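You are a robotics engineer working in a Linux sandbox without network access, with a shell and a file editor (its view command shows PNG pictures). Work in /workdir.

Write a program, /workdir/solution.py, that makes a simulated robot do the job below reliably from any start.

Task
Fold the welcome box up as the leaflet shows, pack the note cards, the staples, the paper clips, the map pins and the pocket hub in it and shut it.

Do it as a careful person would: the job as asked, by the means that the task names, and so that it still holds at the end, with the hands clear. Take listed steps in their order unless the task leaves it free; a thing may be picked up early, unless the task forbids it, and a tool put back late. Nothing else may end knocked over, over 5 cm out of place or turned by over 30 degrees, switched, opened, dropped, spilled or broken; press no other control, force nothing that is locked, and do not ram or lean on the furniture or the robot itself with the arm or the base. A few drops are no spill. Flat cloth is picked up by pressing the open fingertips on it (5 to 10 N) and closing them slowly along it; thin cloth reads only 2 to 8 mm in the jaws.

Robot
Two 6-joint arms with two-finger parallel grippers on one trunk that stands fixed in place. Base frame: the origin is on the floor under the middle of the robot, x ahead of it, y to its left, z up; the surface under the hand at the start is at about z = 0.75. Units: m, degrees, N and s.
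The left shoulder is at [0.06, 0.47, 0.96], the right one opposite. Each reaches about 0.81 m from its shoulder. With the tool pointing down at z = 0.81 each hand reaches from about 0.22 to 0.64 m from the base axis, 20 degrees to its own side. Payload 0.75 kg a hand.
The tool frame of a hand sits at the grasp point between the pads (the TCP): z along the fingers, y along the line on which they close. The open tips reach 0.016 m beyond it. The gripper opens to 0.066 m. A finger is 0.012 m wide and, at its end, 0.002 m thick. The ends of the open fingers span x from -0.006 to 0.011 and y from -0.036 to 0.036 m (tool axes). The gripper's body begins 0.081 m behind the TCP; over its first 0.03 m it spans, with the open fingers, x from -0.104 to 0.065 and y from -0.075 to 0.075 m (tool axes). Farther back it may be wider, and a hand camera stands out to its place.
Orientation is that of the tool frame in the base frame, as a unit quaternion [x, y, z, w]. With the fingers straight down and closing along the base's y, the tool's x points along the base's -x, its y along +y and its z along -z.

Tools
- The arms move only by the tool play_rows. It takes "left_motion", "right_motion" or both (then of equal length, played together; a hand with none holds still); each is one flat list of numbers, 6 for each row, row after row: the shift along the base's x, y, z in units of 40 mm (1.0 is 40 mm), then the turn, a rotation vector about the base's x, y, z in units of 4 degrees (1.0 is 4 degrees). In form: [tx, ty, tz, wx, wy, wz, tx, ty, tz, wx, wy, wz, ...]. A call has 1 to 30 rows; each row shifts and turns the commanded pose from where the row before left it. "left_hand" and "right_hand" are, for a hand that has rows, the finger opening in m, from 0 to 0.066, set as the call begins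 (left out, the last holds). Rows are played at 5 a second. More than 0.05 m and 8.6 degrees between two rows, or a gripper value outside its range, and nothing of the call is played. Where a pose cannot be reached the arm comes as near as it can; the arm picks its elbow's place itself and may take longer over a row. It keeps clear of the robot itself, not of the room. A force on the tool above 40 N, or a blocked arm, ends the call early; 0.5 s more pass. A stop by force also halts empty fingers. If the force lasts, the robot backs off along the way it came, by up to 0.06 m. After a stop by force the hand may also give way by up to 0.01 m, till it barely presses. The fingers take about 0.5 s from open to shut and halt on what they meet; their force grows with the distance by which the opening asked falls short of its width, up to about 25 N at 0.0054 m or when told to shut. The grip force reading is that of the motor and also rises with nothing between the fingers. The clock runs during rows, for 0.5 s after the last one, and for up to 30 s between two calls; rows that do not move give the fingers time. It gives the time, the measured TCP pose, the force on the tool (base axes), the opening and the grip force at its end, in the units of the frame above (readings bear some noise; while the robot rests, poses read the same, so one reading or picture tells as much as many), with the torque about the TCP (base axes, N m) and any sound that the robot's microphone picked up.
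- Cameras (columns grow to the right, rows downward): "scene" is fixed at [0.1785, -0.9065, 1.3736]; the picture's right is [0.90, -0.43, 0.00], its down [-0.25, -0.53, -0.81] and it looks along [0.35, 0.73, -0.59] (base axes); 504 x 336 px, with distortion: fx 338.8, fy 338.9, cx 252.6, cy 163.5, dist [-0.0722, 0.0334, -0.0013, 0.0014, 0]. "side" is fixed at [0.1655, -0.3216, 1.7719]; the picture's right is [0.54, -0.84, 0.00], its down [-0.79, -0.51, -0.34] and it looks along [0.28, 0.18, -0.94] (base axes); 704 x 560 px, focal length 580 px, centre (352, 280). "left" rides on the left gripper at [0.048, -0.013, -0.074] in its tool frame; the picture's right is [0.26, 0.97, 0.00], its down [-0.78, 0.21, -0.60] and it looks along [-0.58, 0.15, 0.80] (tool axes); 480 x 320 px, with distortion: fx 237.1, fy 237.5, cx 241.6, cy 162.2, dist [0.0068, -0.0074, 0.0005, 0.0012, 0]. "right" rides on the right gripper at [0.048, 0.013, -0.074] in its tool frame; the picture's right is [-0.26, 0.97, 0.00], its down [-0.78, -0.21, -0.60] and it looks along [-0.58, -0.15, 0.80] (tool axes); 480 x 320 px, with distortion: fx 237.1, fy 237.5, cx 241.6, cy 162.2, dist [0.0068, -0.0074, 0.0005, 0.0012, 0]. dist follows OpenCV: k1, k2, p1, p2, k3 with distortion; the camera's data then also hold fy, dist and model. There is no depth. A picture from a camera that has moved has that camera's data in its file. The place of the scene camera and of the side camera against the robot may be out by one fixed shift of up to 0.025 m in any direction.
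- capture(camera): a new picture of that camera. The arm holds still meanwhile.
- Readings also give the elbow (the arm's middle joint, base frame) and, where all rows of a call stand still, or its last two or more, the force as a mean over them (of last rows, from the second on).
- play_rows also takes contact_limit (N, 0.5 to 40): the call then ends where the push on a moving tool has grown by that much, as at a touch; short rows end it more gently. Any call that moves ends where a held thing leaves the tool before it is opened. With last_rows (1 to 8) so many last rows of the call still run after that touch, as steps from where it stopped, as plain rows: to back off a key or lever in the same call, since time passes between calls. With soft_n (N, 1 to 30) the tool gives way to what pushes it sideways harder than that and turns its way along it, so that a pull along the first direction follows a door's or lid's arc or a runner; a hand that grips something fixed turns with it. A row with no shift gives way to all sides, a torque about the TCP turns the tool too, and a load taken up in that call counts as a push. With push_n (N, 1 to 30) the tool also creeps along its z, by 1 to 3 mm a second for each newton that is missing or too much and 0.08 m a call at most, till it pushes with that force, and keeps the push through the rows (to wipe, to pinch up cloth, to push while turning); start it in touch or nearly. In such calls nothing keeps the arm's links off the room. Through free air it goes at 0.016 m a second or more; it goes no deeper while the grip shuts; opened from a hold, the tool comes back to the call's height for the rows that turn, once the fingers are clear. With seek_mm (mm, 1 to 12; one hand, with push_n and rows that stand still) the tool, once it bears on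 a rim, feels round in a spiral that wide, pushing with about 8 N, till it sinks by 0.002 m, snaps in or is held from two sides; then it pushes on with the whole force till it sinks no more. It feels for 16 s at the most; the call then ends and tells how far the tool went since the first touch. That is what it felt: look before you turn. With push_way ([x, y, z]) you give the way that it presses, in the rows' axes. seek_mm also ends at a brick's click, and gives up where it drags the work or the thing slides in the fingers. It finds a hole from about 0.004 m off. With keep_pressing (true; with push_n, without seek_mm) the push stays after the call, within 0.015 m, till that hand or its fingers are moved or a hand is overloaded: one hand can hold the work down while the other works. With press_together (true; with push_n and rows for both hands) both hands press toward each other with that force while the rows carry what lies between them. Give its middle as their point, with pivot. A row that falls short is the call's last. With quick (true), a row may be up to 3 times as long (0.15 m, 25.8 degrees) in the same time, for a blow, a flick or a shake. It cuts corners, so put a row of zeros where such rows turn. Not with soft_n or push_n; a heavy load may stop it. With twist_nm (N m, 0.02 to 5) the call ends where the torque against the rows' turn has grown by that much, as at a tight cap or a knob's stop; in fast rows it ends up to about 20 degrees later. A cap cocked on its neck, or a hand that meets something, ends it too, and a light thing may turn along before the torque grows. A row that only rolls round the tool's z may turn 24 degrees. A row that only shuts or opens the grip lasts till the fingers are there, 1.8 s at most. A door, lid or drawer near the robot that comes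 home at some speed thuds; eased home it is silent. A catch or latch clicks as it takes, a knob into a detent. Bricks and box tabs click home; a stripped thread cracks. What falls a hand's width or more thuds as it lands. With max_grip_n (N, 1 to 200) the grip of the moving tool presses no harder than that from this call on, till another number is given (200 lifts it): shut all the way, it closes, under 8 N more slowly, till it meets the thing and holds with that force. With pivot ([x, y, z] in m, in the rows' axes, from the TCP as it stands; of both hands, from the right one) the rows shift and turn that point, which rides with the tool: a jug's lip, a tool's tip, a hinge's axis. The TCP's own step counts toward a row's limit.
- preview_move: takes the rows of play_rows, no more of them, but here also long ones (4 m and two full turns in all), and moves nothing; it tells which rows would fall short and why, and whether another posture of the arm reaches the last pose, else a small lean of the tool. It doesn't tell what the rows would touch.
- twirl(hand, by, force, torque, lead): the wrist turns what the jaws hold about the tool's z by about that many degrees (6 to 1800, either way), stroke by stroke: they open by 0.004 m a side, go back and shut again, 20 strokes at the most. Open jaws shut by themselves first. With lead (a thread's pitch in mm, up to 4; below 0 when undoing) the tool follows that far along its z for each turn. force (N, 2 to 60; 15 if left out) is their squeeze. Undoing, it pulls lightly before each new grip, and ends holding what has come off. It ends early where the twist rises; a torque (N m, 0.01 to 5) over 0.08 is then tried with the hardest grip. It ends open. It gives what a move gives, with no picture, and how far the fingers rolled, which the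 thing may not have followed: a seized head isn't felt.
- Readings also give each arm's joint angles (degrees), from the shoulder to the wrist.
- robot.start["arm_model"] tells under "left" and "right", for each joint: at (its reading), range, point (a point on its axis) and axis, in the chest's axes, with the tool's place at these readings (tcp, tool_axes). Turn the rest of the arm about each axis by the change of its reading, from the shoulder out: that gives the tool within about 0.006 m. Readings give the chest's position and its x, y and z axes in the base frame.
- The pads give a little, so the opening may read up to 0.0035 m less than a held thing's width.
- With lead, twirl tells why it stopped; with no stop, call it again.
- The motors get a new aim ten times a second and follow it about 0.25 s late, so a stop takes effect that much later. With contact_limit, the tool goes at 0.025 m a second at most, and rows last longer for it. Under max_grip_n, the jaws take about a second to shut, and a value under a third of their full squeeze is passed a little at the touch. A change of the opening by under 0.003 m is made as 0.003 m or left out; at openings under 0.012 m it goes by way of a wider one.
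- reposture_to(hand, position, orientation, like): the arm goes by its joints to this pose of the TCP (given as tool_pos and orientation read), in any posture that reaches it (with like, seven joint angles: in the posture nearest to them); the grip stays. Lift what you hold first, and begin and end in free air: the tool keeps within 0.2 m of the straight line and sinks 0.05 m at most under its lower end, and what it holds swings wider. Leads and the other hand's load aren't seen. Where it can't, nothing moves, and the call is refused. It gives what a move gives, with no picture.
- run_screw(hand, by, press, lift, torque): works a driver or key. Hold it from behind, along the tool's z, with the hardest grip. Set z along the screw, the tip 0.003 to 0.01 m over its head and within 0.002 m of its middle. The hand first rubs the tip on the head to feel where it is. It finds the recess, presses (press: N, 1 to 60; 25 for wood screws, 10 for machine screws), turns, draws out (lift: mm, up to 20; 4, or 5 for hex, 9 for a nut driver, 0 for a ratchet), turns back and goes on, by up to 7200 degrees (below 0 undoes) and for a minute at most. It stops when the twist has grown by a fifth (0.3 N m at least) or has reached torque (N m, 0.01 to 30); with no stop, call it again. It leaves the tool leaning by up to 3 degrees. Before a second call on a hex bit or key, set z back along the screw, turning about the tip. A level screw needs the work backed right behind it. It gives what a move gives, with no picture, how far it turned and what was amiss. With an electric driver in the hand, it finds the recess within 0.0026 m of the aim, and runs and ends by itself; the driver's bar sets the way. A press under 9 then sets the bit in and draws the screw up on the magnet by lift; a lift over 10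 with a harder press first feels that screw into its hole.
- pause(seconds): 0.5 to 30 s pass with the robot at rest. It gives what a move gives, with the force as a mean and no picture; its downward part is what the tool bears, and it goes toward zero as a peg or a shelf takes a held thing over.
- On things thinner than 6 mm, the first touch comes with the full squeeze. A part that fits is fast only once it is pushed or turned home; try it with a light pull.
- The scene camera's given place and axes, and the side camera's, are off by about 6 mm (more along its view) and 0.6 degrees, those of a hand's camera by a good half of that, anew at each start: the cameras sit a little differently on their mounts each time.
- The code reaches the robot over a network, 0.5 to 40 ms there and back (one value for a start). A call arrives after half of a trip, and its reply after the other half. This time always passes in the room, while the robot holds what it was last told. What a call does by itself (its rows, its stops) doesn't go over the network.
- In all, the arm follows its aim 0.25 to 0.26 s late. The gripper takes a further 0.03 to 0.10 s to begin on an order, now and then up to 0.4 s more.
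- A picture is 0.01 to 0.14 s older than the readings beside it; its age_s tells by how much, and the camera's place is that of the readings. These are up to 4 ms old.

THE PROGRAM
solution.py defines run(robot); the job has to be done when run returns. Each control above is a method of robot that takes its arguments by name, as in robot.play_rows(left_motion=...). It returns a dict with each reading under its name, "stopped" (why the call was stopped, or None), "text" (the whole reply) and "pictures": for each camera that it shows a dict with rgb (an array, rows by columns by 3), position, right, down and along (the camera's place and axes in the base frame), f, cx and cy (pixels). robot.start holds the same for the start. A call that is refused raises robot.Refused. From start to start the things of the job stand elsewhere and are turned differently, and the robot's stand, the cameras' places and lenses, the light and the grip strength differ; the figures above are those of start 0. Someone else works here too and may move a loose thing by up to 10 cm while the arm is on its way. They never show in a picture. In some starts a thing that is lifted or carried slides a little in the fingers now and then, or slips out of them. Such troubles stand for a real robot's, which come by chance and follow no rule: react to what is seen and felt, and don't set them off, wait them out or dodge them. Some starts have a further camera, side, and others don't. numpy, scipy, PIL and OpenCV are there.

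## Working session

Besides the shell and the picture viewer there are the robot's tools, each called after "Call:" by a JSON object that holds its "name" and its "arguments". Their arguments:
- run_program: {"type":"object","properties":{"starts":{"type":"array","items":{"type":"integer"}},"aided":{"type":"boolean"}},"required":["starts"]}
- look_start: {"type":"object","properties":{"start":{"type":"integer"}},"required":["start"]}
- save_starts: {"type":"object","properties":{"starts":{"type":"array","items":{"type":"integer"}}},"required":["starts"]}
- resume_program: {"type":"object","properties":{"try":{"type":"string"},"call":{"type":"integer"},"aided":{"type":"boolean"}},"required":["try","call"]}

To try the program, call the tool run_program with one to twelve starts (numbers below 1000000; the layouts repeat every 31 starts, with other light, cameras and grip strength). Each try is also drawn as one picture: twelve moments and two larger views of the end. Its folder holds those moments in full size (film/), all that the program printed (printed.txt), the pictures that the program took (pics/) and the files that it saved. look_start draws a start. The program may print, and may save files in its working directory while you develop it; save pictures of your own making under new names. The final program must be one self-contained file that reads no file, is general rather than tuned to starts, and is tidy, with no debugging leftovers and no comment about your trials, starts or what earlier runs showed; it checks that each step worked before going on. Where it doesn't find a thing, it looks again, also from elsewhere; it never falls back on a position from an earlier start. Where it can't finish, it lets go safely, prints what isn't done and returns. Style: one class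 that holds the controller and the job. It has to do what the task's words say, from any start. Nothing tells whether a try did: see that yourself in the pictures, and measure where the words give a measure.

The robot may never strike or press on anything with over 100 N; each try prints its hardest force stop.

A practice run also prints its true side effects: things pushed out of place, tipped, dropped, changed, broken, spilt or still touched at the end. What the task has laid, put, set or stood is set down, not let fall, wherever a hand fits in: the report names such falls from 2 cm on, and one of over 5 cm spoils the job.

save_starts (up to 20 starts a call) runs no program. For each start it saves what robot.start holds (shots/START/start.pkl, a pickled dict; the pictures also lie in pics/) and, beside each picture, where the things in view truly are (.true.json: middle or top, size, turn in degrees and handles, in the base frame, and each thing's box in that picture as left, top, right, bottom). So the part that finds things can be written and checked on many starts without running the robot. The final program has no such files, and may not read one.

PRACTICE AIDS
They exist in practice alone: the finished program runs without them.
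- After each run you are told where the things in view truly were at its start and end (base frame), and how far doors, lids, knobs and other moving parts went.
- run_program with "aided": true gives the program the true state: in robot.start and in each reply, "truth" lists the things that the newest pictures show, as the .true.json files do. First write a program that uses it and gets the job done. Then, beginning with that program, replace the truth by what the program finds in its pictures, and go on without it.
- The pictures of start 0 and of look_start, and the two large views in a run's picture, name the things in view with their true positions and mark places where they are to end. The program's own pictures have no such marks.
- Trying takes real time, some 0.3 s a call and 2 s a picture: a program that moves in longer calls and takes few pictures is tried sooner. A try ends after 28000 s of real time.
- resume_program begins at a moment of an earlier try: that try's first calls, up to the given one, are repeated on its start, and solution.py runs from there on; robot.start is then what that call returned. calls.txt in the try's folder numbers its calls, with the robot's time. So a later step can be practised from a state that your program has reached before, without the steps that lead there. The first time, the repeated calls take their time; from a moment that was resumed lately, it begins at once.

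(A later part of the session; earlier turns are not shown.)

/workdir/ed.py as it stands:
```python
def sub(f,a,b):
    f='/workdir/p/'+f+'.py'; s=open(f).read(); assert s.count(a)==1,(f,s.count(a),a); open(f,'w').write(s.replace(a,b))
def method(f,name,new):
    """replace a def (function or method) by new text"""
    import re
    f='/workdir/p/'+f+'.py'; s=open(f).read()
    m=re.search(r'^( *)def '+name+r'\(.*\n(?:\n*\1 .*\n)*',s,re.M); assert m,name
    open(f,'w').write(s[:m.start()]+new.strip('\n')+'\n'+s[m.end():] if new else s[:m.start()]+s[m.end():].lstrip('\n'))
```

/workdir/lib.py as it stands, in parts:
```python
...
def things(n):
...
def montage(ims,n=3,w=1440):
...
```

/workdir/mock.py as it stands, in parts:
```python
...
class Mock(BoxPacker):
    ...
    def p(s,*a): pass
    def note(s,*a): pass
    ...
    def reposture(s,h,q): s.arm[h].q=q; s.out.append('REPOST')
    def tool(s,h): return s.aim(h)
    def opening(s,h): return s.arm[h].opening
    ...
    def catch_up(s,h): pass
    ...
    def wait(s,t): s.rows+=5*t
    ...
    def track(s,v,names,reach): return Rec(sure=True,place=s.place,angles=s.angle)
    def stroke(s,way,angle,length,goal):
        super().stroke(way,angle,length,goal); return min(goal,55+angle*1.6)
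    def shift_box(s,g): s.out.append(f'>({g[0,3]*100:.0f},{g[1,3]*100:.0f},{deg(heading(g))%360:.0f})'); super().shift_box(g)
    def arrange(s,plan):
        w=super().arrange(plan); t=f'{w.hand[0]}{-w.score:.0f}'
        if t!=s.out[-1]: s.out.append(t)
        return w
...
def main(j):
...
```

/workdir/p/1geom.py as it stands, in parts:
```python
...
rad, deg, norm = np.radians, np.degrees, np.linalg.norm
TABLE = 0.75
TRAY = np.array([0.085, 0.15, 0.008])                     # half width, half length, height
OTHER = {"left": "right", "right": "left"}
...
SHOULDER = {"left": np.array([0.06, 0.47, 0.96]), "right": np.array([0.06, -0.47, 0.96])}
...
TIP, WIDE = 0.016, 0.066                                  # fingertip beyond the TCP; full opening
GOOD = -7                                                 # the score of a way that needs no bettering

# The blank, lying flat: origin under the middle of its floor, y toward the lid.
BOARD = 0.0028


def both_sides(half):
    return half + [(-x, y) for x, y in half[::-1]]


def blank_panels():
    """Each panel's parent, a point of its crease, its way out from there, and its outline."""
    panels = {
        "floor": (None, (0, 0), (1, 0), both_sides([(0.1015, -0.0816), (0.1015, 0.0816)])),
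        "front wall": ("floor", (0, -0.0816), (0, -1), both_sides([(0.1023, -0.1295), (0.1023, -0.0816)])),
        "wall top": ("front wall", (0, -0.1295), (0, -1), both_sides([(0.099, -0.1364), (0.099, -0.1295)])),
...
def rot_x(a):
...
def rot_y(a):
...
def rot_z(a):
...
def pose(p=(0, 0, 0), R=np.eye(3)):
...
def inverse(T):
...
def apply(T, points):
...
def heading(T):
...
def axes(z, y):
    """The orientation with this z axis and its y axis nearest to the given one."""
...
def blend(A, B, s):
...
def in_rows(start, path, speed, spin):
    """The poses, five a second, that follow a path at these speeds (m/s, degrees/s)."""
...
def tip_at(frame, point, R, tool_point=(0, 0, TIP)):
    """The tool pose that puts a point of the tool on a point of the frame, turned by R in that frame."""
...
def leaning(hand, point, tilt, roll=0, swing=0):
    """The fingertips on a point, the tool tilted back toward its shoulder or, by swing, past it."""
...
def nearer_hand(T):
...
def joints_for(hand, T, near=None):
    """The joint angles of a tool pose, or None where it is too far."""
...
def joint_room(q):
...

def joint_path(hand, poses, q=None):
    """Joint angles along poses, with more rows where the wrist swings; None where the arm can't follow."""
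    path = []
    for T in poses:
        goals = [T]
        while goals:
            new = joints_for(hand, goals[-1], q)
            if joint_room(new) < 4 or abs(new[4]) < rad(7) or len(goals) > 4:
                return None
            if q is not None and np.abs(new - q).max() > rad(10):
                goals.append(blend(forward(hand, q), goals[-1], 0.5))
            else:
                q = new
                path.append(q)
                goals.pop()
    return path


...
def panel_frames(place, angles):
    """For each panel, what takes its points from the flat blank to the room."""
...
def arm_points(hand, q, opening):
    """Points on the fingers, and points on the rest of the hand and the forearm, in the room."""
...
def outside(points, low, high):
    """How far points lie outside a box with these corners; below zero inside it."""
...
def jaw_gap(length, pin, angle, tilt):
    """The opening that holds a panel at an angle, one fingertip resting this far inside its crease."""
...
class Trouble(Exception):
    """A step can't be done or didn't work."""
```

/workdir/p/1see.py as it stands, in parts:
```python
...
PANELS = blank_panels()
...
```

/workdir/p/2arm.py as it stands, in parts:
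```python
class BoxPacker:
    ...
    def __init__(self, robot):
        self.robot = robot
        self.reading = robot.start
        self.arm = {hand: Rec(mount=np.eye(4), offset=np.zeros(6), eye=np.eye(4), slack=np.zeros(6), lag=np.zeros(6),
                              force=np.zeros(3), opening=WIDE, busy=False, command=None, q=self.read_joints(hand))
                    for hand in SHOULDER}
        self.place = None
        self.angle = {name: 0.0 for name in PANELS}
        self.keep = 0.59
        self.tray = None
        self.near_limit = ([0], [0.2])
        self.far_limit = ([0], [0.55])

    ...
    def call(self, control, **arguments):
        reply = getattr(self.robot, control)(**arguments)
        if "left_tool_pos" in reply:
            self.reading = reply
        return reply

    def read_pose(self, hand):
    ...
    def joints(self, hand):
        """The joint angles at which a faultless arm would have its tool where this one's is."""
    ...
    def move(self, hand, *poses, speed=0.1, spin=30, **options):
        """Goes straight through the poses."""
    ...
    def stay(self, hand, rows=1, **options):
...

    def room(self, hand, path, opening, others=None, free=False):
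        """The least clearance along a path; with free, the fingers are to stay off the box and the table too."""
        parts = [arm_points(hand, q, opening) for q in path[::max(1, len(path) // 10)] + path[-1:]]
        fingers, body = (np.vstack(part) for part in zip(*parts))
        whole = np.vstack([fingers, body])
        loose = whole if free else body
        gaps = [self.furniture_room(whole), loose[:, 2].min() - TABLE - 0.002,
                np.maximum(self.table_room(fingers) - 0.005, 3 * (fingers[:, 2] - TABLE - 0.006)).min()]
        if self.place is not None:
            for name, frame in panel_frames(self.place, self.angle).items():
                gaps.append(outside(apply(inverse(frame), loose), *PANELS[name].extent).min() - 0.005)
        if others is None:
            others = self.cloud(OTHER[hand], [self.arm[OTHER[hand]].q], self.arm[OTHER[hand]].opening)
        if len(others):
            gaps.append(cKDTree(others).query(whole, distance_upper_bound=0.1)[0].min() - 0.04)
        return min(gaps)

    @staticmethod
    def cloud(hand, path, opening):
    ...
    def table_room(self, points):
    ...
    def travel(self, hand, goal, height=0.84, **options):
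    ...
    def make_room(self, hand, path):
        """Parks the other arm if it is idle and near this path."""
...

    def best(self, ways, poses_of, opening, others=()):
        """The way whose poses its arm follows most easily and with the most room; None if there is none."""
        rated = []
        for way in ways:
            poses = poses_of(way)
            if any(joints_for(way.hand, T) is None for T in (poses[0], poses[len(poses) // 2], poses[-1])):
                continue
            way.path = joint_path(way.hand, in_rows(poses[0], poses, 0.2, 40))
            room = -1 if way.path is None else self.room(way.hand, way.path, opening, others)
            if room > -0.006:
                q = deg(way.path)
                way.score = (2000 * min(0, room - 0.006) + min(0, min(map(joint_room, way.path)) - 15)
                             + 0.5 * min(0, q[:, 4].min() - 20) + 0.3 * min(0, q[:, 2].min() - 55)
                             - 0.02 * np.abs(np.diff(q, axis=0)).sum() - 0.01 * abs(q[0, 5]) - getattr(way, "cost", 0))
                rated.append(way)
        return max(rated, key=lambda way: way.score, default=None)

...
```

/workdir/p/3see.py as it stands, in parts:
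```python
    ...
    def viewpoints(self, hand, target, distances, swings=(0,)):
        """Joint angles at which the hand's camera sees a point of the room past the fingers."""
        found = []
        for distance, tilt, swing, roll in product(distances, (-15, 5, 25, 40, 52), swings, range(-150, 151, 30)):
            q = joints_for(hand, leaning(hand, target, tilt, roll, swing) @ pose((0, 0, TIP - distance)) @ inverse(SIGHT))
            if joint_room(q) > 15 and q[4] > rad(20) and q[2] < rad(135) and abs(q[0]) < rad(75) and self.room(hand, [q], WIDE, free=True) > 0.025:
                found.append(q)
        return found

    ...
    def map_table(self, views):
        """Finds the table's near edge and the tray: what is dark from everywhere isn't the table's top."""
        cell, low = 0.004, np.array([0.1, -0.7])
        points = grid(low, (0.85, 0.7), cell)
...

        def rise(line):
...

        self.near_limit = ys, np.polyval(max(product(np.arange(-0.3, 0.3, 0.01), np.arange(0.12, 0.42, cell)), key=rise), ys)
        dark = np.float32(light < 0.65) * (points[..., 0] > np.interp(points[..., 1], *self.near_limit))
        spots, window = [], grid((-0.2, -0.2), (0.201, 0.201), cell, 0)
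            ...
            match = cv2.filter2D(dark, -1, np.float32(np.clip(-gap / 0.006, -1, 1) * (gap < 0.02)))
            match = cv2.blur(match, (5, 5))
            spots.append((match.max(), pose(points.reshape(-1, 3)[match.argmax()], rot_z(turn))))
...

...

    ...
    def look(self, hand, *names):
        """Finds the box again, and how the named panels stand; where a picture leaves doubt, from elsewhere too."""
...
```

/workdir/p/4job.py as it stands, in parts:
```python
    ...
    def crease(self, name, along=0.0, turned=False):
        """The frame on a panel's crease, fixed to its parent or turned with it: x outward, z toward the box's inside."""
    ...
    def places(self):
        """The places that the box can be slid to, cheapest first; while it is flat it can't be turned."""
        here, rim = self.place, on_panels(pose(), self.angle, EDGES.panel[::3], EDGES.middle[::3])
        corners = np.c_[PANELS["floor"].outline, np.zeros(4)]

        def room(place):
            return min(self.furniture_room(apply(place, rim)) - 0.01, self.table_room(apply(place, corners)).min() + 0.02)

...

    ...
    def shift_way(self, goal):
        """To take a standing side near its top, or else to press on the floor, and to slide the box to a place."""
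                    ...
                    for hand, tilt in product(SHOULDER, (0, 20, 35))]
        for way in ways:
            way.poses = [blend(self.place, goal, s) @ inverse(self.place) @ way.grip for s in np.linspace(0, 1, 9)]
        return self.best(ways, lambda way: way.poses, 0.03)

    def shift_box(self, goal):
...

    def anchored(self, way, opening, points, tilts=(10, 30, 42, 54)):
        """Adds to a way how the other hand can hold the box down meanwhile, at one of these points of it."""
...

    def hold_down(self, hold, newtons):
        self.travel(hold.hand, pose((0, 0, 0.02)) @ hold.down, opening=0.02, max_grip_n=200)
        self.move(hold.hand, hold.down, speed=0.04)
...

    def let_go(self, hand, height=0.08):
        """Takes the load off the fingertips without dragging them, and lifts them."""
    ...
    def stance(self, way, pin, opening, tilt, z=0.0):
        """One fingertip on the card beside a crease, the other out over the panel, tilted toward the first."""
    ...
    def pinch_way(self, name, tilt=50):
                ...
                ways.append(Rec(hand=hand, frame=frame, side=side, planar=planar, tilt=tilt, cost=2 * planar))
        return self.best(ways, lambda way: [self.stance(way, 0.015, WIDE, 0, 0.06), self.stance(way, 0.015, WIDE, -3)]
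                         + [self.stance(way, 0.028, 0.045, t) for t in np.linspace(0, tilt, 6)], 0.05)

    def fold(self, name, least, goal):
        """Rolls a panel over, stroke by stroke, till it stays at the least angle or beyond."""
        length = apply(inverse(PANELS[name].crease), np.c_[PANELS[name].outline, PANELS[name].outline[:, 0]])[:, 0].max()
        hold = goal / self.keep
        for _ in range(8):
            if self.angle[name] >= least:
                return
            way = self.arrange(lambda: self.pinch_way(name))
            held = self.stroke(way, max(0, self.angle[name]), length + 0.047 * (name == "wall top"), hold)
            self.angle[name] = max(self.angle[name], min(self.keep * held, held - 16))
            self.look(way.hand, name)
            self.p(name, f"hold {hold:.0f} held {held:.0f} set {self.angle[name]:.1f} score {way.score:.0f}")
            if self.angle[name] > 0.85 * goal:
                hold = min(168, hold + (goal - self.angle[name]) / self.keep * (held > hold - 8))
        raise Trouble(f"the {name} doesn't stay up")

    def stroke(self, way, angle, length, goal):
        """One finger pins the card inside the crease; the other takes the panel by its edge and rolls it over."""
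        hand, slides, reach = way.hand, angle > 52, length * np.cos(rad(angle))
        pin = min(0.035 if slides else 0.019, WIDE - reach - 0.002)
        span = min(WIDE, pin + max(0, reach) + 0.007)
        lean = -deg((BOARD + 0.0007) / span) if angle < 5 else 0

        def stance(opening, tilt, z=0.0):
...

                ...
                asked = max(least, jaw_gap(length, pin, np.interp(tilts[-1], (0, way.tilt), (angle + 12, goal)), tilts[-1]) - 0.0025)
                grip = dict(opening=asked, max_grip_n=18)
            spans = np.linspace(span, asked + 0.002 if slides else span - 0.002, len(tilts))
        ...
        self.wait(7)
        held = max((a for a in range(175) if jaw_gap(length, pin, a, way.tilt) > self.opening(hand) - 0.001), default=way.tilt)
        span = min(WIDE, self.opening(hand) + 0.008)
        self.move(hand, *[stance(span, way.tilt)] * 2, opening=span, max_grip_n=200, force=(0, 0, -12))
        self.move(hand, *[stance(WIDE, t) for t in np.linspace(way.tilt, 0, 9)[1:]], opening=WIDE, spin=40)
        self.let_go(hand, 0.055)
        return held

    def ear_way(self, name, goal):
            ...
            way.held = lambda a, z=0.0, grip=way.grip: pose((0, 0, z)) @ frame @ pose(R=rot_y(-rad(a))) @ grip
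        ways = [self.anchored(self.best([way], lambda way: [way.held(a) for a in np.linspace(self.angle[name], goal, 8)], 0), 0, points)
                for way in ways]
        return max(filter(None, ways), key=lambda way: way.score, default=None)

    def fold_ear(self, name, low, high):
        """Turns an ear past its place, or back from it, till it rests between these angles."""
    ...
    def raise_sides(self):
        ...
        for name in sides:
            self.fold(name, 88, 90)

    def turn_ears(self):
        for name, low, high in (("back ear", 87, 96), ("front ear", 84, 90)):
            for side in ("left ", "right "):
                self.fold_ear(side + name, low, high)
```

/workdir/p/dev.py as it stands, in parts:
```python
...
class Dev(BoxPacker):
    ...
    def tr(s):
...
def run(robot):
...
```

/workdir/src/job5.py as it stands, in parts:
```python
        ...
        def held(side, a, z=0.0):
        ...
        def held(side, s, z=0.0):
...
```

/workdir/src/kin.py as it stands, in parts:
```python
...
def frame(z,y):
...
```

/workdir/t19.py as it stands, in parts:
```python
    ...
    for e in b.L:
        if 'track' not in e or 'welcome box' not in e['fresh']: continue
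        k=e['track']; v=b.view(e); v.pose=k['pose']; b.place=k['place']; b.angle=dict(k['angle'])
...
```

```bash
cd /workdir; python3 - <<'EOF'
from ed import *
import re
sub('2arm','''    def room(self, hand, path, opening, others=None, free=False):
        """The least clearance along a path; with free, the fingers are to stay off the box and the table too."""''','''    def room(self, hand, path, opening, others=None, touch=0):
        """The least clearance along a path; below the height of touch the fingers may meet the box and the table."""''')
sub('2arm',"loose = whole if free else body","loose = np.vstack([fingers[fingers[:, 2] > touch], body])")
for f in ('2arm','3see'):
    s=open(f'p/{f}.py').read(); open(f'p/{f}.py','w').write(s.replace(', free=True',''))
sub('2arm','''opening, others=()):
        """The way whose poses its arm follows most easily and with the most room; None if there is none."""''','''opening, anchors=(), others=(), touch=np.inf):
        """The way that its arm follows most easily, the other hand holding the box at one of the anchors; or None."""''')
sub('2arm',"way.path, opening, others)","way.path, opening, others, touch)")
sub('2arm','''        return max(rated, key=lambda way: way.score, default=None)''','''        if len(anchors):
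            rated = [way for way in sorted(rated, key=lambda way: -way.score)[:4] if self.anchored(way, opening, anchors)]
        return max(rated, key=lambda way: way.score, default=None)''')
method('4job','anchored','''
    def anchored(self, way, opening, points):
        """Adds to a way how the other hand can hold the box down meanwhile, at one of these points of it."""
        hand = OTHER[way.hand]
        holds = [Rec(hand=hand, down=leaning(hand, apply(self.place, point) + (0, 0, 0.008 * np.sin(rad(tilt))), tilt, 0, swing), cost=0.05 * tilt + 0.5 * i)
                 for (i, point), tilt, swing in product(enumerate(points), (10, 30, 42, 54), (0, -35, 35))]
        way.hold = self.best(holds, lambda hold: [pose((0, 0, 0.03)) @ hold.down, hold.down], 0.02,
                             others=self.cloud(way.hand, way.path, opening), touch=TABLE + points[0][2] + 0.018)
        if way.hold:
            way.score = min(way.score, way.hold.score)
        return way.hold
''')
sub('4job','''        ways = [self.anchored(self.best([way], lambda way: [way.held(a) for a in np.linspace(self.angle[name], goal, 8)], 0), 0, points)
                for way in ways]
        return max(filter(None, ways), key=lambda way: way.score, default=None)
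''','''        return self.best(ways, lambda way: [way.held(a) for a in np.linspace(self.angle[name], goal, 8)], 0, points)
''')
sub('3see','''(points[..., 0] > np.interp(points[..., 1], *self.near_limit))''','''(points[..., 0] > np.interp(points[..., 1], *self.near_limit))''')
sub('3see',"match = cv2.blur(match, (5, 5))","match = cv2.blur(match, (5, 5)) * (norm(points - self.place[:3, 3], axis=2) < 0.5) * (points[..., 0] < 0.62)")
method('4job','fold','''
    def fold(self, name, least, goal):
        """Rolls a panel over, stroke by stroke, till it stays at the least angle or beyond."""
        length = apply(inverse(PANELS[name].crease), np.c_[PANELS[name].outline, PANELS[name].outline[:, 0]])[:, 0].max()
        hold = goal / self.keep
        for _ in range(9):
            angle = self.angle[name]
            if angle >= least:
                return
            way = self.arrange(lambda: self.pinch_way(name))
            self.stroke(way, max(0, angle), length + 0.047 * (name == "wall top"), hold)
            self.angle[name] = min(goal, angle + 29)
            self.look(way.hand, name)
            self.p(name, f"hold {hold:.0f} set {self.angle[name]:.1f} score {way.score:.0f}")
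            if angle > 0.8 * goal:
                hold = min(170, hold + (goal - self.angle[name]) / self.keep)
        raise Trouble(f"the {name} doesn't stay up")
''')
sub('4job',"min(0.035 if slides else 0.019,","min(0.85 * length if slides else 0.019,")
sub('4job',"if angle < 5 else 0","if angle < 12 else 0")
sub('4job',"max_grip_n=18)","max_grip_n=18 if tilts[-1] < way.tilt else 200)")
sub('4job',"        held = max((a for a in range(175) if jaw_gap(length, pin, a, way.tilt) > self.opening(hand) - 0.001), default=way.tilt)\n","")
sub('4job',"        return held\n","")
sub('4job','''        self.move(hand, *[stance(span, way.tilt)] * 2, opening=span, max_grip_n=200, force=(0, 0, -12))
''','''        self.move(hand, *[stance(span, way.tilt)] * 3, opening=span, max_grip_n=200, force=(0, 0, -8))
''')
sub('4job',"self.fold(name, 88, 90)","self.fold(name, 90, 96)")
method('4job','turn_ears','''
    def turn_ears(self):
        for end, low, high in (("back ear", 87, 96), ("front ear", 84, 90)):
            for name in ("left " + end, "right " + end):
                self.look(nearer_hand(self.place), name)
                self.fold_ear(name, low, high)
''')
EOF
cat > p/5front.py <<'EOF'

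    # ------------------------------------------------------------------ the front wall

    @staticmethod
    def straddle(way, x, z, tilt, opening):
        """The outer fingertip at this place against a crease, the tool tilted away from the box."""
        R = rot_y(rad(tilt)) @ axes((0, 0, -1), (way.side, 0, 0)) @ rot_y(rad(way.lean * np.clip(1 - tilt / 45, 0, 1)))
        return tip_at(way.frame, (x, 0, z), R, (0, way.side * opening / 2, TIP))

    def straddle_way(self, name, steps, leans, anchors):
        ways = [Rec(hand=hand, side=side, lean=lean, frame=self.crease(name, along), cost=0.08 * abs(lean))
                for hand, side, lean, along in product(SHOULDER, (1, -1), leans, (0.02, -0.02))]
        return self.best(ways, lambda way: [self.straddle(way, *step) for step in steps], steps[0][3], anchors)

    def raising_steps(self):
        """One finger goes under the bent-up inner wall and lifts it, with the front wall, on an arc."""
        steps = [(0.125, 0.03, 50, 0.04), (0.108, 0.006, 50, 0.04), (0.078, 0.006, 50, 0.04)]
        for wall in rad(np.linspace(0, 80, 9)):
            x, _, z = rot_y(-wall) @ ((0.048, 0, 0) + rot_y(-rad(self.angle["wall top"] + 14)) @ (0.031, 0, -BOARD / 2))
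            steps.append((x, z, 50, 0.04))
        return steps

    def raise_front(self, way):
        hand, poses = way.hand, [self.straddle(way, *step) for step in self.raising_steps()]
        self.travel(hand, poses[0], 0.86, opening=0.04, max_grip_n=200)
        self.move(hand, *poses[1:3], speed=0.05)
        for wall, T in zip(np.linspace(0, 80, 9), poses[3:]):
            self.move(hand, T, speed=0.04, force=way.frame[:3, :3] @ rot_y(-rad(wall + 15)) @ (0, 0, 4))
            self.catch_up(hand)
            self.note(hand, f"raise {wall}")
        self.wait(6)
        self.move(hand, self.straddle(way, 0.085, 0.055, 50, 0.04), force=(0, 0, 0))
        self.move(hand, self.straddle(way, *LOCKING[0][:4]), opening=LOCKING[0][3])

    def lock_front(self, way):
        """One finger rolls the inner wall over and down; the other holds the front wall upright against it."""
        hand = way.hand
        for *step, inward, down in LOCKING[1:]:
            self.move(hand, self.straddle(way, *step), speed=0.03, spin=14, force=way.frame[:3, :3] @ (-inward, 0, -down),
                      opening=step[3] * (step[3] > 0.01))
            self.catch_up(hand)
            self.note(hand, f"lock {step[2:]}")
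        self.wait(4)
        self.note(hand, "squeezed")
        closed = self.opening(hand) < 0.0115
        self.stay(hand, 3, force=(0, 0, 0))
        self.stay(hand, opening=0.024 if closed else WIDE)
        self.let_go(hand, 0.06)
        return closed

    def press_on(self, point, newtons):
        """Presses straight down on a point of the box; gives the clicks heard."""
        def plan():
            ways = [Rec(hand=hand, down=tip_at(self.place, point, rot_y(rad(tilt)) @ axes((0, 0, -1), (side, 0, 0)), (0.0025, 0, TIP)), cost=0.2 * abs(tilt))
                    for hand, side, tilt in product(SHOULDER, (1, -1), (0, -15, 15))]
            return self.best(ways, lambda way: [pose((0, 0, 0.04)) @ way.down, way.down], 0.02)

        way, before = self.arrange(plan), self.clicks
        self.hold_down(way, newtons)
        self.wait(3)
        self.note(way.hand, "pressed")
        self.let_go(way.hand, 0.04)
        return self.clicks - before

    def roll_front(self):
        """Raises the front wall, rolls its top and inner wall over the ears, and presses the tabs into their slots."""
        flat = self.angle["front wall"] < 30
        if self.angle["front wall"] < 8:
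            self.fold("wall top", 20, 31)
        steps = self.raising_steps() * flat + [step[:4] for step in LOCKING]
        way = self.arrange(lambda: self.straddle_way("front wall", steps, (0, 20, -20, 35, -35), [(0, 0.035, BOARD), (0, 0.06, BOARD), (0.03, 0.02, BOARD), (-0.03, 0.02, BOARD)]))
        self.p("front", way.hand, way.side, way.lean, round(way.score))
        self.hold_down(way.hold, 19)
        if flat:
            self.raise_front(way)
        else:
            self.travel(way.hand, self.straddle(way, *steps[0]), 0.88, opening=steps[0][3], max_grip_n=200)
        closed = self.lock_front(way)
        self.let_go(way.hold.hand)
        self.angle.update({"front wall": 90.0, "wall top": 78.0, "inner wall": 101.0})
        self.look(way.hold.hand, "front wall")
        if not closed or self.angle["front wall"] < 80:
            raise Trouble("the front wall sprang open again")
        self.p("clicks", self.press_on((0, -0.0756, 0.051), 24))
        self.angle.update({"wall top": 90.0, "inner wall": 90.0})
        self.look(way.hold.hand, "front wall")

    # ------------------------------------------------------------------ the lid

    def lid_point(self, wall, lid, along, off=0.0):
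        """A point off the outside of the lid, against the back wall's crease."""
        return rot_y(-rad(wall)) @ ((0.0475, 0, 0) + rot_y(-rad(lid)) @ (along, 0, -BOARD / 2 - off))

    def lift_way(self):
        hinge, ways = self.crease("back wall"), []
        for hand, wing, side in product(SHOULDER, ("left lid wing", "right lid wing"), (1, -1)):
            grip = pose((0.015, 0, 0)) @ inverse(hinge) @ self.crease(wing, 0, True) @ pose((0.022, 0, 0), axes((-1, 0, 0), (0, 0, side)))
            ways.append(Rec(hand=hand, poses=[tip_at(hinge, rot_y(-a) @ grip[:3, 3], rot_y(-a / 2) @ grip[:3, :3]) for a in rad(np.linspace(0, 42, 8))]))
        return self.best(ways, lambda way: way.poses, 0.02, FLOOR_HOLDS)

    def lift_lid(self):
        """Lifts the lid by a wing, so that it stays clear of the table."""
        way = self.arrange(self.lift_way)
        hand = way.hand
        self.hold_down(way.hold, 16)
        self.travel(hand, way.poses[0] @ pose((0, 0, -0.035)), opening=0.026, max_grip_n=200)
        self.move(hand, way.poses[0], speed=0.06)
        self.stay(hand, opening=0)
        self.move(hand, *way.poses[1:], speed=0.07)
        self.wait(5)
        self.move(hand, *way.poses[:3:-1])
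        self.stay(hand, opening=0.025)
        self.move(hand, way.poses[4] @ pose((0, 0, -0.05)))
        self.let_go(way.hold.hand)
        self.angle["back wall"] = 13.0
        self.look(hand, "back wall", "lid")

    def raise_back(self):
        """One finger goes under the lid and raises it, with the back wall, till that stands against the ears."""
        def step(wall, lid, along=0.133, off=0.0):
            x, _, z = self.lid_point(wall, lid, along, off)
            return x, z, 52, WIDE

        wall, lid = self.angle["back wall"], self.angle["lid"]
        steps = [step(wall, lid, 0.2, 0.005), step(wall, lid, 0.17, 0.015), step(wall, lid, off=0.015)]
        steps += [step(a, lid + b) for a, b in zip(np.linspace(wall, 82, 7), np.linspace(6, 14, 7))]
        way = self.arrange(lambda: self.straddle_way("back wall", steps, (0,), FLOOR_HOLDS))
        self.hold_down(way.hold, 16)
        self.travel(way.hand, self.straddle(way, *steps[0]), 0.9, opening=WIDE, max_grip_n=200)
        self.move(way.hand, *[self.straddle(way, *s) for s in steps[1:]], speed=0.06)
        self.wait(6)
        self.note(way.hand, "raised")
        back = [step(a, lid + 4, off=0.005) for a in (82, 68, 50)] + [step(50, lid, 0.2, 0.04)]
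        self.move(way.hand, *[self.straddle(way, *s) for s in back])
        self.angle["back wall"] = 42.0
        self.let_go(way.hold.hand)
        self.look(way.hand, "back wall", "lid")

    def on_lid(self, way, wall, lid, along, tilt, off=0.0):
        """The fingertips on the outside of the lid, this far from its crease."""
        point = self.lid_point(wall, lid, along, off + 0.0055 * abs(np.sin(rad(wall + lid + tilt))))
        return tip_at(way.frame, point, rot_y(rad(tilt)) @ rot_x(rad(way.lean)) @ axes((0, 0, -1), (0, way.side, 0)), (0.0025, 0, TIP))

    def sweep_steps(self):
        wall, lid = self.angle["back wall"], self.angle["lid"]
        tilt = np.interp(wall + lid, (60, 150), (70, 33))
        return ([(wall, lid, 0.185 if wall < 55 else 0.13, tilt, 0.03), (wall, lid, 0.13, tilt, 0.012)]
                + [step for step in SWEEP if step[0] + step[1] > wall + lid + 5])

    def sweep_way(self):
        ways = [Rec(hand=hand, side=side, lean=lean, frame=self.crease("back wall"), cost=0.1 * abs(lean))
                for hand, side, lean in product(SHOULDER, (1, -1), (0, 15, -15))]
        steps = self.sweep_steps()
        return self.best(ways, lambda way: [self.on_lid(way, *step) for step in steps], 0.012, [(x, -0.082, 0.0508) for x in (0, 0.03, -0.03)])
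EOF
python3 - <<'EOF'
from ed import *
sub('1geom','''BOARD = 0.0028
''','''BOARD = 0.0028
FLOOR_HOLDS = [(0, 0.02, BOARD), (0, 0, BOARD), (0.03, 0.01, BOARD), (-0.03, 0.01, BOARD)]

# Rolling the front wall shut: the outer fingertip out from and above its crease, tilt, opening, push inward and down.
LOCKING = [(0.11, 0.022, 50, 0.058, 0, 0), (0.06, 0.022, 50, 0.058, 2, 0), (0.03, 0.024, 50, 0.058, 4, 0),
           (0.015, 0.024, 50, 0.058, 5, 2), (0.004, 0.024, 50, 0.058, 5, 3), (0.003, 0.025, 38, 0.054, 4, 5),
           (0.003, 0.026, 25, 0.051, 3, 8), (0.003, 0.024, 17, 0.047, 2, 9), (0.003, 0.021, 10, 0.042, 2, 8),
           (0.003, 0.016, 3, 0.035, 2, 5), (0.002, 0.011, -4, 0.026, 2, 3), (0.002, 0.008, -4, 0.026, 2, 7),
           (0.002, 0.008, -4, 0.009, 0, 10)]
# Bringing the lid over: the angles of the back wall and the lid, the fingertips' way along the lid, the tool's tilt.
SWEEP = [(60, 8, 0.11, 65), (80, 12, 0.08, 60), (87, 20, 0.07, 55), (87, 40, 0.075, 45), (86, 55, 0.08, 38), (85, 70, 0.09, 30)]
''')
sub('2arm',"        self.tray = None\n","        self.clicks = 0\n        self.tray = None\n")
sub('2arm',"            self.reading = reply\n","            self.reading = reply\n        self.clicks += str(reply.get(\"heard\")).count(\"click\")\n")
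s=open('mock.py').read()
s=s.replace('''    def stroke(s,way,angle,length,goal):
        super().stroke(way,angle,length,goal); return min(goal,55+angle*1.6)
''','').replace("    def tool(s,h)","    def joints(s,h): return s.arm[h].q\n    def tool(s,h)")
open('mock.py','w').write(s)
EOF
cat > m1.py <<'EOF'
from mock import *
def job(d):
    for k in PANELS:
        if 'side' in k or 'ear' in k: d.angle[k]=90.
    d.out.append('F'); d.roll_front()
    d.out.append('W')
    for k in ('left lid wing','right lid wing','lid flap'): d.fold(k,88,94)
    d.out.append('L'); d.lift_lid(); d.out.append('B'); d.raise_back(); d.out.append('S'); d.arrange(d.sweep_way)
main(job)
EOF
export OMP_NUM_THREADS=1; timeout 560 python3 m1.py 0 20 6 29
```

```text
0:(35,-19,152) F r15 >(35,-19,160) l26 r0 W r13 >(41,-19,176) r17 >(43,-19,176) r5 L >(37,-10,168) r4 B >(33,-7,192) r19 S r28 T696 cpu104
20:(48,-19,179) F >(46,-22,187) r6 FAIL there is no place where the hands get at in roll_front/arrange/arrange T54 cpu34
6:(34,-10,184) F >(34,-13,192) r7 >(40,-13,168) l15 r0 W r10 >(42,-13,176) r5 L >(38,-10,176) r7 B >(40,-4,160) r11 S r32 T682 cpu123
29:(41,-18,160) F >(41,-21,168) r10 FAIL there is no place where the hands get at in roll_front/arrange/arrange T55 cpu16
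```

```bash
cd /workdir; cat >> mock.py <<'EOF'
def why(s,hand,poses,opening,others=(),touch=np.inf):
    path=joint_path(hand,in_rows(poses[0],poses,0.2,40))
    if path is None: return print('nopath',[None if joints_for(hand,T) is None else deg(joints_for(hand,T)).round().astype(int).tolist() for T in (poses[0],poses[len(poses)//2],poses[-1])])
    f,b=(np.vstack(p) for p in zip(*[arm_points(hand,q,opening) for q in path])); w=np.vstack([f,b]); l=np.vstack([f[f[:,2]>touch],b]); x,y,z=w.T
    g=dict(stand=np.maximum(x-.198,z-.865).min(),far=(np.interp(y,*s.far_limit)-x+.7*(z-TABLE)).min(),tray=(outside(apply(inverse(s.tray),w),-TRAY-(0,0,1),TRAY+(0,0,.018))-.004).min(),table=l[:,2].min()-TABLE-.002,edge=np.maximum(s.table_room(f)-.005,3*(f[:,2]-TABLE-.006)).min())
    for n,F in panel_frames(s.place,s.angle).items(): g[n]=outside(apply(inverse(F),l),*PANELS[n].extent).min()-.005
    if len(others): g['other']=cKDTree(others).query(w)[0].min()-.04
    q=deg(path); print({k:round(v*1000) for k,v in g.items() if v<.008},'jr',round(min(map(joint_room,path))),'q5',q[:,4].min().round(),'q3',q[:,2].min().round(),'swing',np.abs(np.diff(q,axis=0)).sum().round()); return path
EOF
cat > m2.py <<'EOF'
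from mock import *
import cProfile,pstats
d=Mock(29)
for k in PANELS:
    if 'side' in k or 'ear' in k: d.angle[k]=90.
d.angle['wall top']=28; d.place=pose((.40,-.175,TABLE),rot_z(rad(160))); print(d.tray[:2,3],deg(heading(d.tray)))
steps=d.raising_steps()+[s[:4] for s in LOCKING]
for lean in (-35,-20,0):
    w=Rec(hand='left',side=1,lean=lean,frame=d.crease('front wall',.025)); w.path=why(d,'left',[d.straddle(w,*s) for s in steps],.04)
    if w.path:
        for p in ((-.025,.02),(0,.035),(0,.06)): why(d,'right',[leaning('right',apply(d.place,(*p,.009)),52)]*2,.02,d.cloud('left',w.path,.04),TABLE+.021)
d.angle.update({'front wall':90,'wall top':90,'inner wall':90,'left lid wing':92,'right lid wing':92,'lid flap':92,'back wall':40,'lid':2}); d.place=pose((.39,-.12,TABLE),rot_z(rad(184)))
for side in (1,-1):
    w=Rec(side=side,lean=0,frame=d.crease('back wall')); p=why(d,'right',[d.on_lid(w,*s) for s in d.sweep_steps()],.012)
    if p: why(d,'left',[leaning('left',apply(d.place,(.03,-.082,.057)),52)]*2,.02,d.cloud('right',p,.012),TABLE+.07)
cProfile.run('d.arrange(d.lift_way)','v/prof'); pstats.Stats('v/prof').sort_stats('cumtime').print_stats(14)
EOF
OMP_NUM_THREADS=1 python3 m2.py | cut -c1-150 | grep -v '^$'
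```

```text
[0.456 0.168] 116.00000000000001
{'tray': -9, 'right side': 8} jr 4 q5 44.0 q3 43.0 swing 447.0
{'back wall': 8, 'lid': 8, 'right back ear': -2, 'other': -8} jr 38 q5 -39.0 q3 135.0 swing 0.0
{'back wall': 8, 'lid': 8, 'right side': 0, 'right back ear': -6} jr 37 q5 -43.0 q3 141.0 swing 0.0
{'lid': 8, 'right back ear': -4} jr 33 q5 -47.0 q3 145.0 swing 0.0
nopath [[-34, 53, 68, -59, 60, 18], [-36, 54, 66, -59, 59, 16], None]
nopath [[-34, 53, 68, -59, 60, 18], [-36, 54, 66, -59, 59, 16], None]
{'lid': -6, 'lid flap': -6} jr 38 q5 42.0 q3 104.0 swing 258.0
{} jr 34 q5 -12.0 q3 104.0 swing 0.0
{'lid': 2, 'lid flap': -5} jr 26 q5 43.0 q3 104.0 swing 259.0
{} jr 34 q5 -12.0 q3 104.0 swing 0.0
Mon Jan  4 02:01:03 2027    v/prof
         86326984 function calls (86260155 primitive calls) in 135.155 seconds
   Ordered by: cumulative time
   List reduced from 188 to 14 due to restriction <14>
   ncalls  tottime  percall  cumtime  percall filename:lineno(function)
        1    0.000    0.000  135.155  135.155 {built-in method builtins.exec}
        1    0.000    0.000  135.155  135.155 <string>:1(<module>)
        1    0.000    0.000  135.155  135.155 /workdir/mock.py:36(arrange)
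        1    0.040    0.040  135.155  135.155 <string>:438(arrange)
     1901    0.547    0.000  130.364    0.069 <string>:748(lift_way)
8218/1906    0.820    0.000  123.042    0.065 <string>:226(best)
     6312    1.129    0.000   98.866    0.016 <string>:509(anchored)
    38387   15.909    0.000   77.288    0.002 <string>:135(room)
   663292    7.930    0.000   27.420    0.000 <string>:274(outside)
  3111377   20.149    0.000   20.149    0.000 {method 'reduce' of 'numpy.ufunc' objects}
   643524    9.286    0.000   16.711    0.000 <string>:192(joints_for)
   218579    0.837    0.000   15.091    0.000 <string>:266(arm_points)
  4949336    5.190    0.000   13.883    0.000 <string>:110(pose)
    55559    3.851    0.000   12.574    0.000 <string>:244(panel_frames)
```

```bash
cd /workdir; python3 - <<'EOF'
from ed import *
method('2arm','best','''
    def best(self, ways, pose_of, steps, opening, anchors=(), others=(), touch=np.inf):
        """The way that its arm follows most easily, the other hand holding the box at one of the anchors; or None."""
        for way in ways:
            way.score = -way.cost
            for step in (steps[-1], steps[0], steps[len(steps) // 2]):
                if way.score > self.bar:
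                    way.score = min(way.score, ease(joints_for(way.hand, pose_of(way, *step))) - way.cost)
        found, bar = None, self.bar
        for way in sorted(ways, key=lambda way: -way.score):
            if way.score <= self.bar:
                break
            way.poses = [pose_of(way, *step) for step in steps]
            way.path = joint_path(way.hand, in_rows(way.poses[0], way.poses, 0.2, 40))
            if way.path:
                way.score = min(map(ease, way.path)) - way.cost - 0.5 * np.abs(np.diff(way.path, axis=0)).sum()
                room = self.room(way.hand, way.path, opening, others, touch) if way.score > self.bar else -1
                way.score += 2000 * min(0, room - 0.006)
                if room > -0.005 and way.score > self.bar and (not anchors or self.anchored(way, opening, anchors)):
                    found, self.bar = way, way.score
        self.bar = bar
        return found
''')
sub('1geom','''def joint_path(''','''def ease(q):
    """Scores a posture: zero where it is well clear of the joints' limits, the straight wrist and the straight elbow."""
    if q is None:
        return -np.inf
    return (min(0, joint_room(q) - 15) + 0.5 * min(0, deg(abs(q[4])) - 20) + 0.3 * min(0, deg(q[2]) - 55)
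            - 4 * (q[4] < 0) - 0.5 * abs(q[5]))


def joint_path(''')
sub('1geom',"GOOD = -7                                                 # the score of a way that needs no bettering","GOOD, POOR = -6, -45                                      # scores of a way that needs no bettering, and of a useless one")
sub('2arm',"        self.clicks = 0\n","        self.bar = POOR\n        self.clicks = 0\n")
sub('2arm',"        return min(gaps)\n","        return np.nanmin(gaps)\n")
method('4job','arrange','''
    def arrange(self, plan, moving=()):
        """Slides the box to the nearest place where the plan finds a good way, and gives that way."""
        for slack in (0, 8, 16, 24):
            here, angles, found = self.place, self.angle, (2 * POOR, None)
            for cost, place in self.places():
                if GOOD - slack - cost <= found[0]:
                    break
                self.place, self.angle, self.bar = place, {**angles, **dict.fromkeys(moving, np.nan)}, max(POOR, found[0] + cost)
                way = plan()
                self.place, self.angle, self.bar = here, angles, POOR
                if way and (place is here or self.shift_way(place)):
                    found = min(way.score + slack * (place is here), GOOD - slack) - cost, place, way
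            if found[1] is here:
                self.make_room(found[2].hand, found[2].path)
                return found[2]
            if found[1] is None:
                break
            self.shift_box(found[1])
        raise Trouble("there is no place where the hands get at the box")
''')
sub('4job','''        corners = np.c_[PANELS["floor"].outline, np.zeros(4)]
''','')
sub('4job',"self.table_room(apply(place, corners)).min() + 0.02)","self.table_room(apply(place, [(0, -0.08, 0), (0, 0.08, 0)])).min() - 0.045)")
sub('4job','''        for way in ways:
            way.poses = [blend(self.place, goal, s) @ inverse(self.place) @ way.grip for s in np.linspace(0, 1, 9)]
        return self.best(ways, lambda way: way.poses, 0.03)''','''        return self.best(ways, lambda way, s: blend(self.place, goal, s) @ inverse(self.place) @ way.grip, np.linspace([0], 1, 9), 0.03)''')
sub('4job',"product(enumerate(points), (10, 30, 42, 54), (0, -35, 35))]","product(enumerate(points), (10, 30, 42, 54), (0, -30, 30, -60, 60))]")
sub('4job',"lambda hold: [pose((0, 0, 0.03)) @ hold.down, hold.down], 0.02,\n                             others","self.over, [[0.03], [0]], 0.02,\n                             others")
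sub('4job','''    def hold_down(''','''    @staticmethod
    def over(hold, height):
        return pose((0, 0, height)) @ hold.down

    def hold_down(''')
sub('4job',"self.travel(hold.hand, pose((0, 0, 0.02)) @ hold.down,","self.travel(hold.hand, self.over(hold, 0.02),")
sub('4job','''self.best(ways, lambda way: [self.stance(way, 0.015, WIDE, 0, 0.06), self.stance(way, 0.015, WIDE, -3)]
                         + [self.stance(way, 0.028, 0.045, t) for t in np.linspace(0, tilt, 6)], 0.05)''','''self.best(ways, self.stance, [(0.015, WIDE, 0, 0.06), (0.015, WIDE, -3)] + [(0.03, 0.045, t) for t in np.linspace(0, tilt, 6)], 0.05)''')
method('4job','ear_way','''
    @staticmethod
    def turned(way, angle, lift=0.0):
        """A grip on a panel that stands at this angle."""
        return pose((0, 0, lift)) @ way.frame @ pose(R=rot_y(-rad(angle))) @ way.grip

    def ear_way(self, name, goal):
        """To take an ear from above and turn it, while the other hand holds the flat end of the box down."""
        frame = self.crease(name)
        up, x = np.sign(frame[2, 1]), np.sign(PANELS[name].crease[0, 3])
        ways = [Rec(hand=hand, frame=frame, cost=0.2 * lean,
                    grip=tip_at(pose(), (0.038 + 0.0006 * lean, up * 0.002, 0), axes((np.tan(rad(lean)), -up, 0), (0, 0, side))))
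                for hand, side, lean in product(SHOULDER, (1, -1), (0, 20) if "front" in name else (0,))]
        points = [(-0.08 * x, -0.165, BOARD), (0, -0.165, BOARD), (0.08 * x, -0.165, BOARD), (-0.06 * x, 0.2, BOARD), (-0.06 * x, 0.26, BOARD)]
        return self.best(ways, self.turned, np.linspace([self.angle[name]], goal, 8), 0, points)
''')
s=open('p/4job.py').read(); open('p/4job.py','w').write(s.replace('way.held(','self.turned(way, '))
F='5front'
sub(F,"lambda way: [self.straddle(way, *step) for step in steps], steps[0][3]","self.straddle, steps, steps[0][3]")
sub(F,"lambda way: [pose((0, 0, 0.04)) @ way.down, way.down], 0.02","self.over, [[0.04], [0]], 0.02")
sub(F,"np.clip(1 - tilt / 45, 0, 1)","np.interp(tilt, (0, 50), (1, way.stays))")
sub(F,'''frame=self.crease(name, along), cost=0.08 * abs(lean))
                for hand, side, lean, along in product(SHOULDER, (1, -1), leans, (0.02, -0.02))]''','''stays=stays, frame=frame, cost=0.08 * abs(lean) * (1 + 2 * stays))
                for frame in (self.crease(name, 0.02), self.crease(name, -0.02))
                for hand, side, lean, stays in product(SHOULDER, (1, -1), leans, (0, 0.5)) if lean or not stays]''')
sub(F,"[(0.125, 0.03, 50, 0.04), (0.108, 0.006, 50, 0.04), (0.078, 0.006, 50, 0.04)]","[(0.115, 0.03, 42, 0.05), (0.106, 0.006, 42, 0.05), (0.08, 0.006, 43, 0.05)]")
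sub(F,"steps.append((x, z, 50, 0.04))","steps.append((x, z, 50, 0.05))")
sub(F,"0.86, opening=0.04,","0.86, opening=0.05,")
sub(F,"0.085, 0.055, 50, 0.04)","0.085, 0.055, 50, 0.05)")
sub(F,"(0.03, 0.02, BOARD), (-0.03, 0.02, BOARD)]))","(0.03, 0.02, BOARD), (-0.03, 0.02, BOARD)]), [\"front wall\"])")
method(F,'lift_way','''
    def lift_way(self):
        hinge, ways = self.crease("back wall"), []
        for wing in ("left lid wing", "right lid wing"):
            frame = pose((0.015, 0, 0)) @ inverse(hinge) @ self.crease(wing, 0, True)
            ways += [Rec(hand=hand, cost=0, grip=frame @ pose((0.022, 0, 0), axes((-1, 0, 0), (0, 0, side)))) for hand, side in product(SHOULDER, (1, -1))]
        return self.best(ways, lambda way, a: tip_at(hinge, rot_y(-a) @ way.grip[:3, 3], rot_y(-a / 2) @ way.grip[:3, :3]),
                         np.linspace([0], rad(42), 8), 0.02, FLOOR_HOLDS)
''')
sub(F,'''steps, (0,), FLOOR_HOLDS))''','''steps, (0,), FLOOR_HOLDS), ["back wall"])''')
sub(F,"def sweep_way(self):","def sweep_way(self, steps):")
sub(F,'''        steps = self.sweep_steps()
        return self.best(ways, lambda way: [self.on_lid(way, *step) for step in steps], 0.012,''','''        return self.best(ways, self.on_lid, steps, 0.012,''')
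EOF
sed -i 's/def arrange(s,plan):/def arrange(s,*a):/; s/super().arrange(plan)/super().arrange(*a)/' mock.py
sed -i "s/d.arrange(d.sweep_way)/st=d.sweep_steps(); d.arrange(lambda:d.sweep_way(st),['back wall'])/" m1.py
export OMP_NUM_THREADS=1; timeout 560 python3 m1.py 0 20 6 29 1 2 3 4
```

```text
0:(35,-19,152) F r9 l23 REPOST REPOST r0 W >(37,-19,160) r7 >(41,-19,176) r15 >(43,-19,176) r3 L >(39,-10,176) r6 B r24 S r4 T659 cpu41
20:(48,-19,179) F >(46,-22,187) r3 >(38,-16,171) l23 FAIL the right hand gets no new view in roll_front/look/peer T139 cpu56
6:(34,-10,184) F >(34,-13,192) r3 >(36,-10,184) l10 FAIL the right hand gets no new view in roll_front/look/peer T134 cpu3
29:(41,-18,160) F >(41,-21,168) r6 FAIL there is no place where the hands get at in roll_front/arrange/arrange T55 cpu24
1:(38,-20,158) F r15 >(36,-14,174) l14 FAIL the right hand gets no new view in roll_front/look/peer T124 cpu3
2:(46,-25,168) F r9 FAIL there is no place where the hands get at in roll_front/arrange/arrange T39 cpu57
3:(40,-19,154) F r18 >(40,-16,162) l17 r0 W r5 >(44,-16,170) r3 L >(38,-10,178) r5 B >(42,-7,154) r12 S r6 T682 cpu56
4:(36,-10,137) F FAIL there is no place where the hands get at in roll_front/fold/arrange T9 cpu0
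```

```bash
cd /workdir; cat > m3.py <<'EOF'
from mock import *
def plot(d,n,S=260):
    im=np.full((int(.75*S),int(1.2*S),3),255,np.uint8); px=lambda P:np.int32(np.c_[(.55-np.array(P)[:,1])*S,(.8-np.array(P)[:,0])*S]*8)
    L=lambda P,c,cl=True:cv2.polylines(im,[px(P)],cl,c,1,cv2.LINE_AA,3)
    L(np.c_[d.near_limit[1],d.near_limit[0]],(0,0,0),False); L(np.c_[d.far_limit[1],d.far_limit[0]],(255,0,0),False); L([(.198,-.6),(.198,.6)],(0,0,255))
    for k,F in panel_frames(d.place,d.angle).items(): L(apply(F,np.c_[PANELS[k].outline,0*PANELS[k].outline[:,0]]),(90,90,90))
    sq=np.array([(-1,-1,0),(1,-1,0),(1,1,0),(-1,1,0)]); L(apply(d.tray,sq*TRAY),(0,140,0))
    for k,t in d.tr.items():
        if 'size' in t and 'now' not in t and k not in('welcome box','inside') and 'centre' in t: L(apply(pose(t['centre'],rot_z(rad(t['yaw']))),sq*np.array(t['size'])/2),(200,0,200))
    cv2.putText(im,str(n),(3,14),0,.5,(0,0,0)); return im
if __name__=='__main__':
    N=[int(a) for a in sys.argv[1:]] or range(31)
    print({k for n in N for k in things(n) if k not in PANELS})
    montage([plot(Mock(n),n) for n in N],5,1560)
EOF
python3 m3.py
```

```text
{'paper clips', 'inside', 'staples', 'pocket hub', 'welcome box', 'map pins', 'goods tray', 'note cards'}
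```

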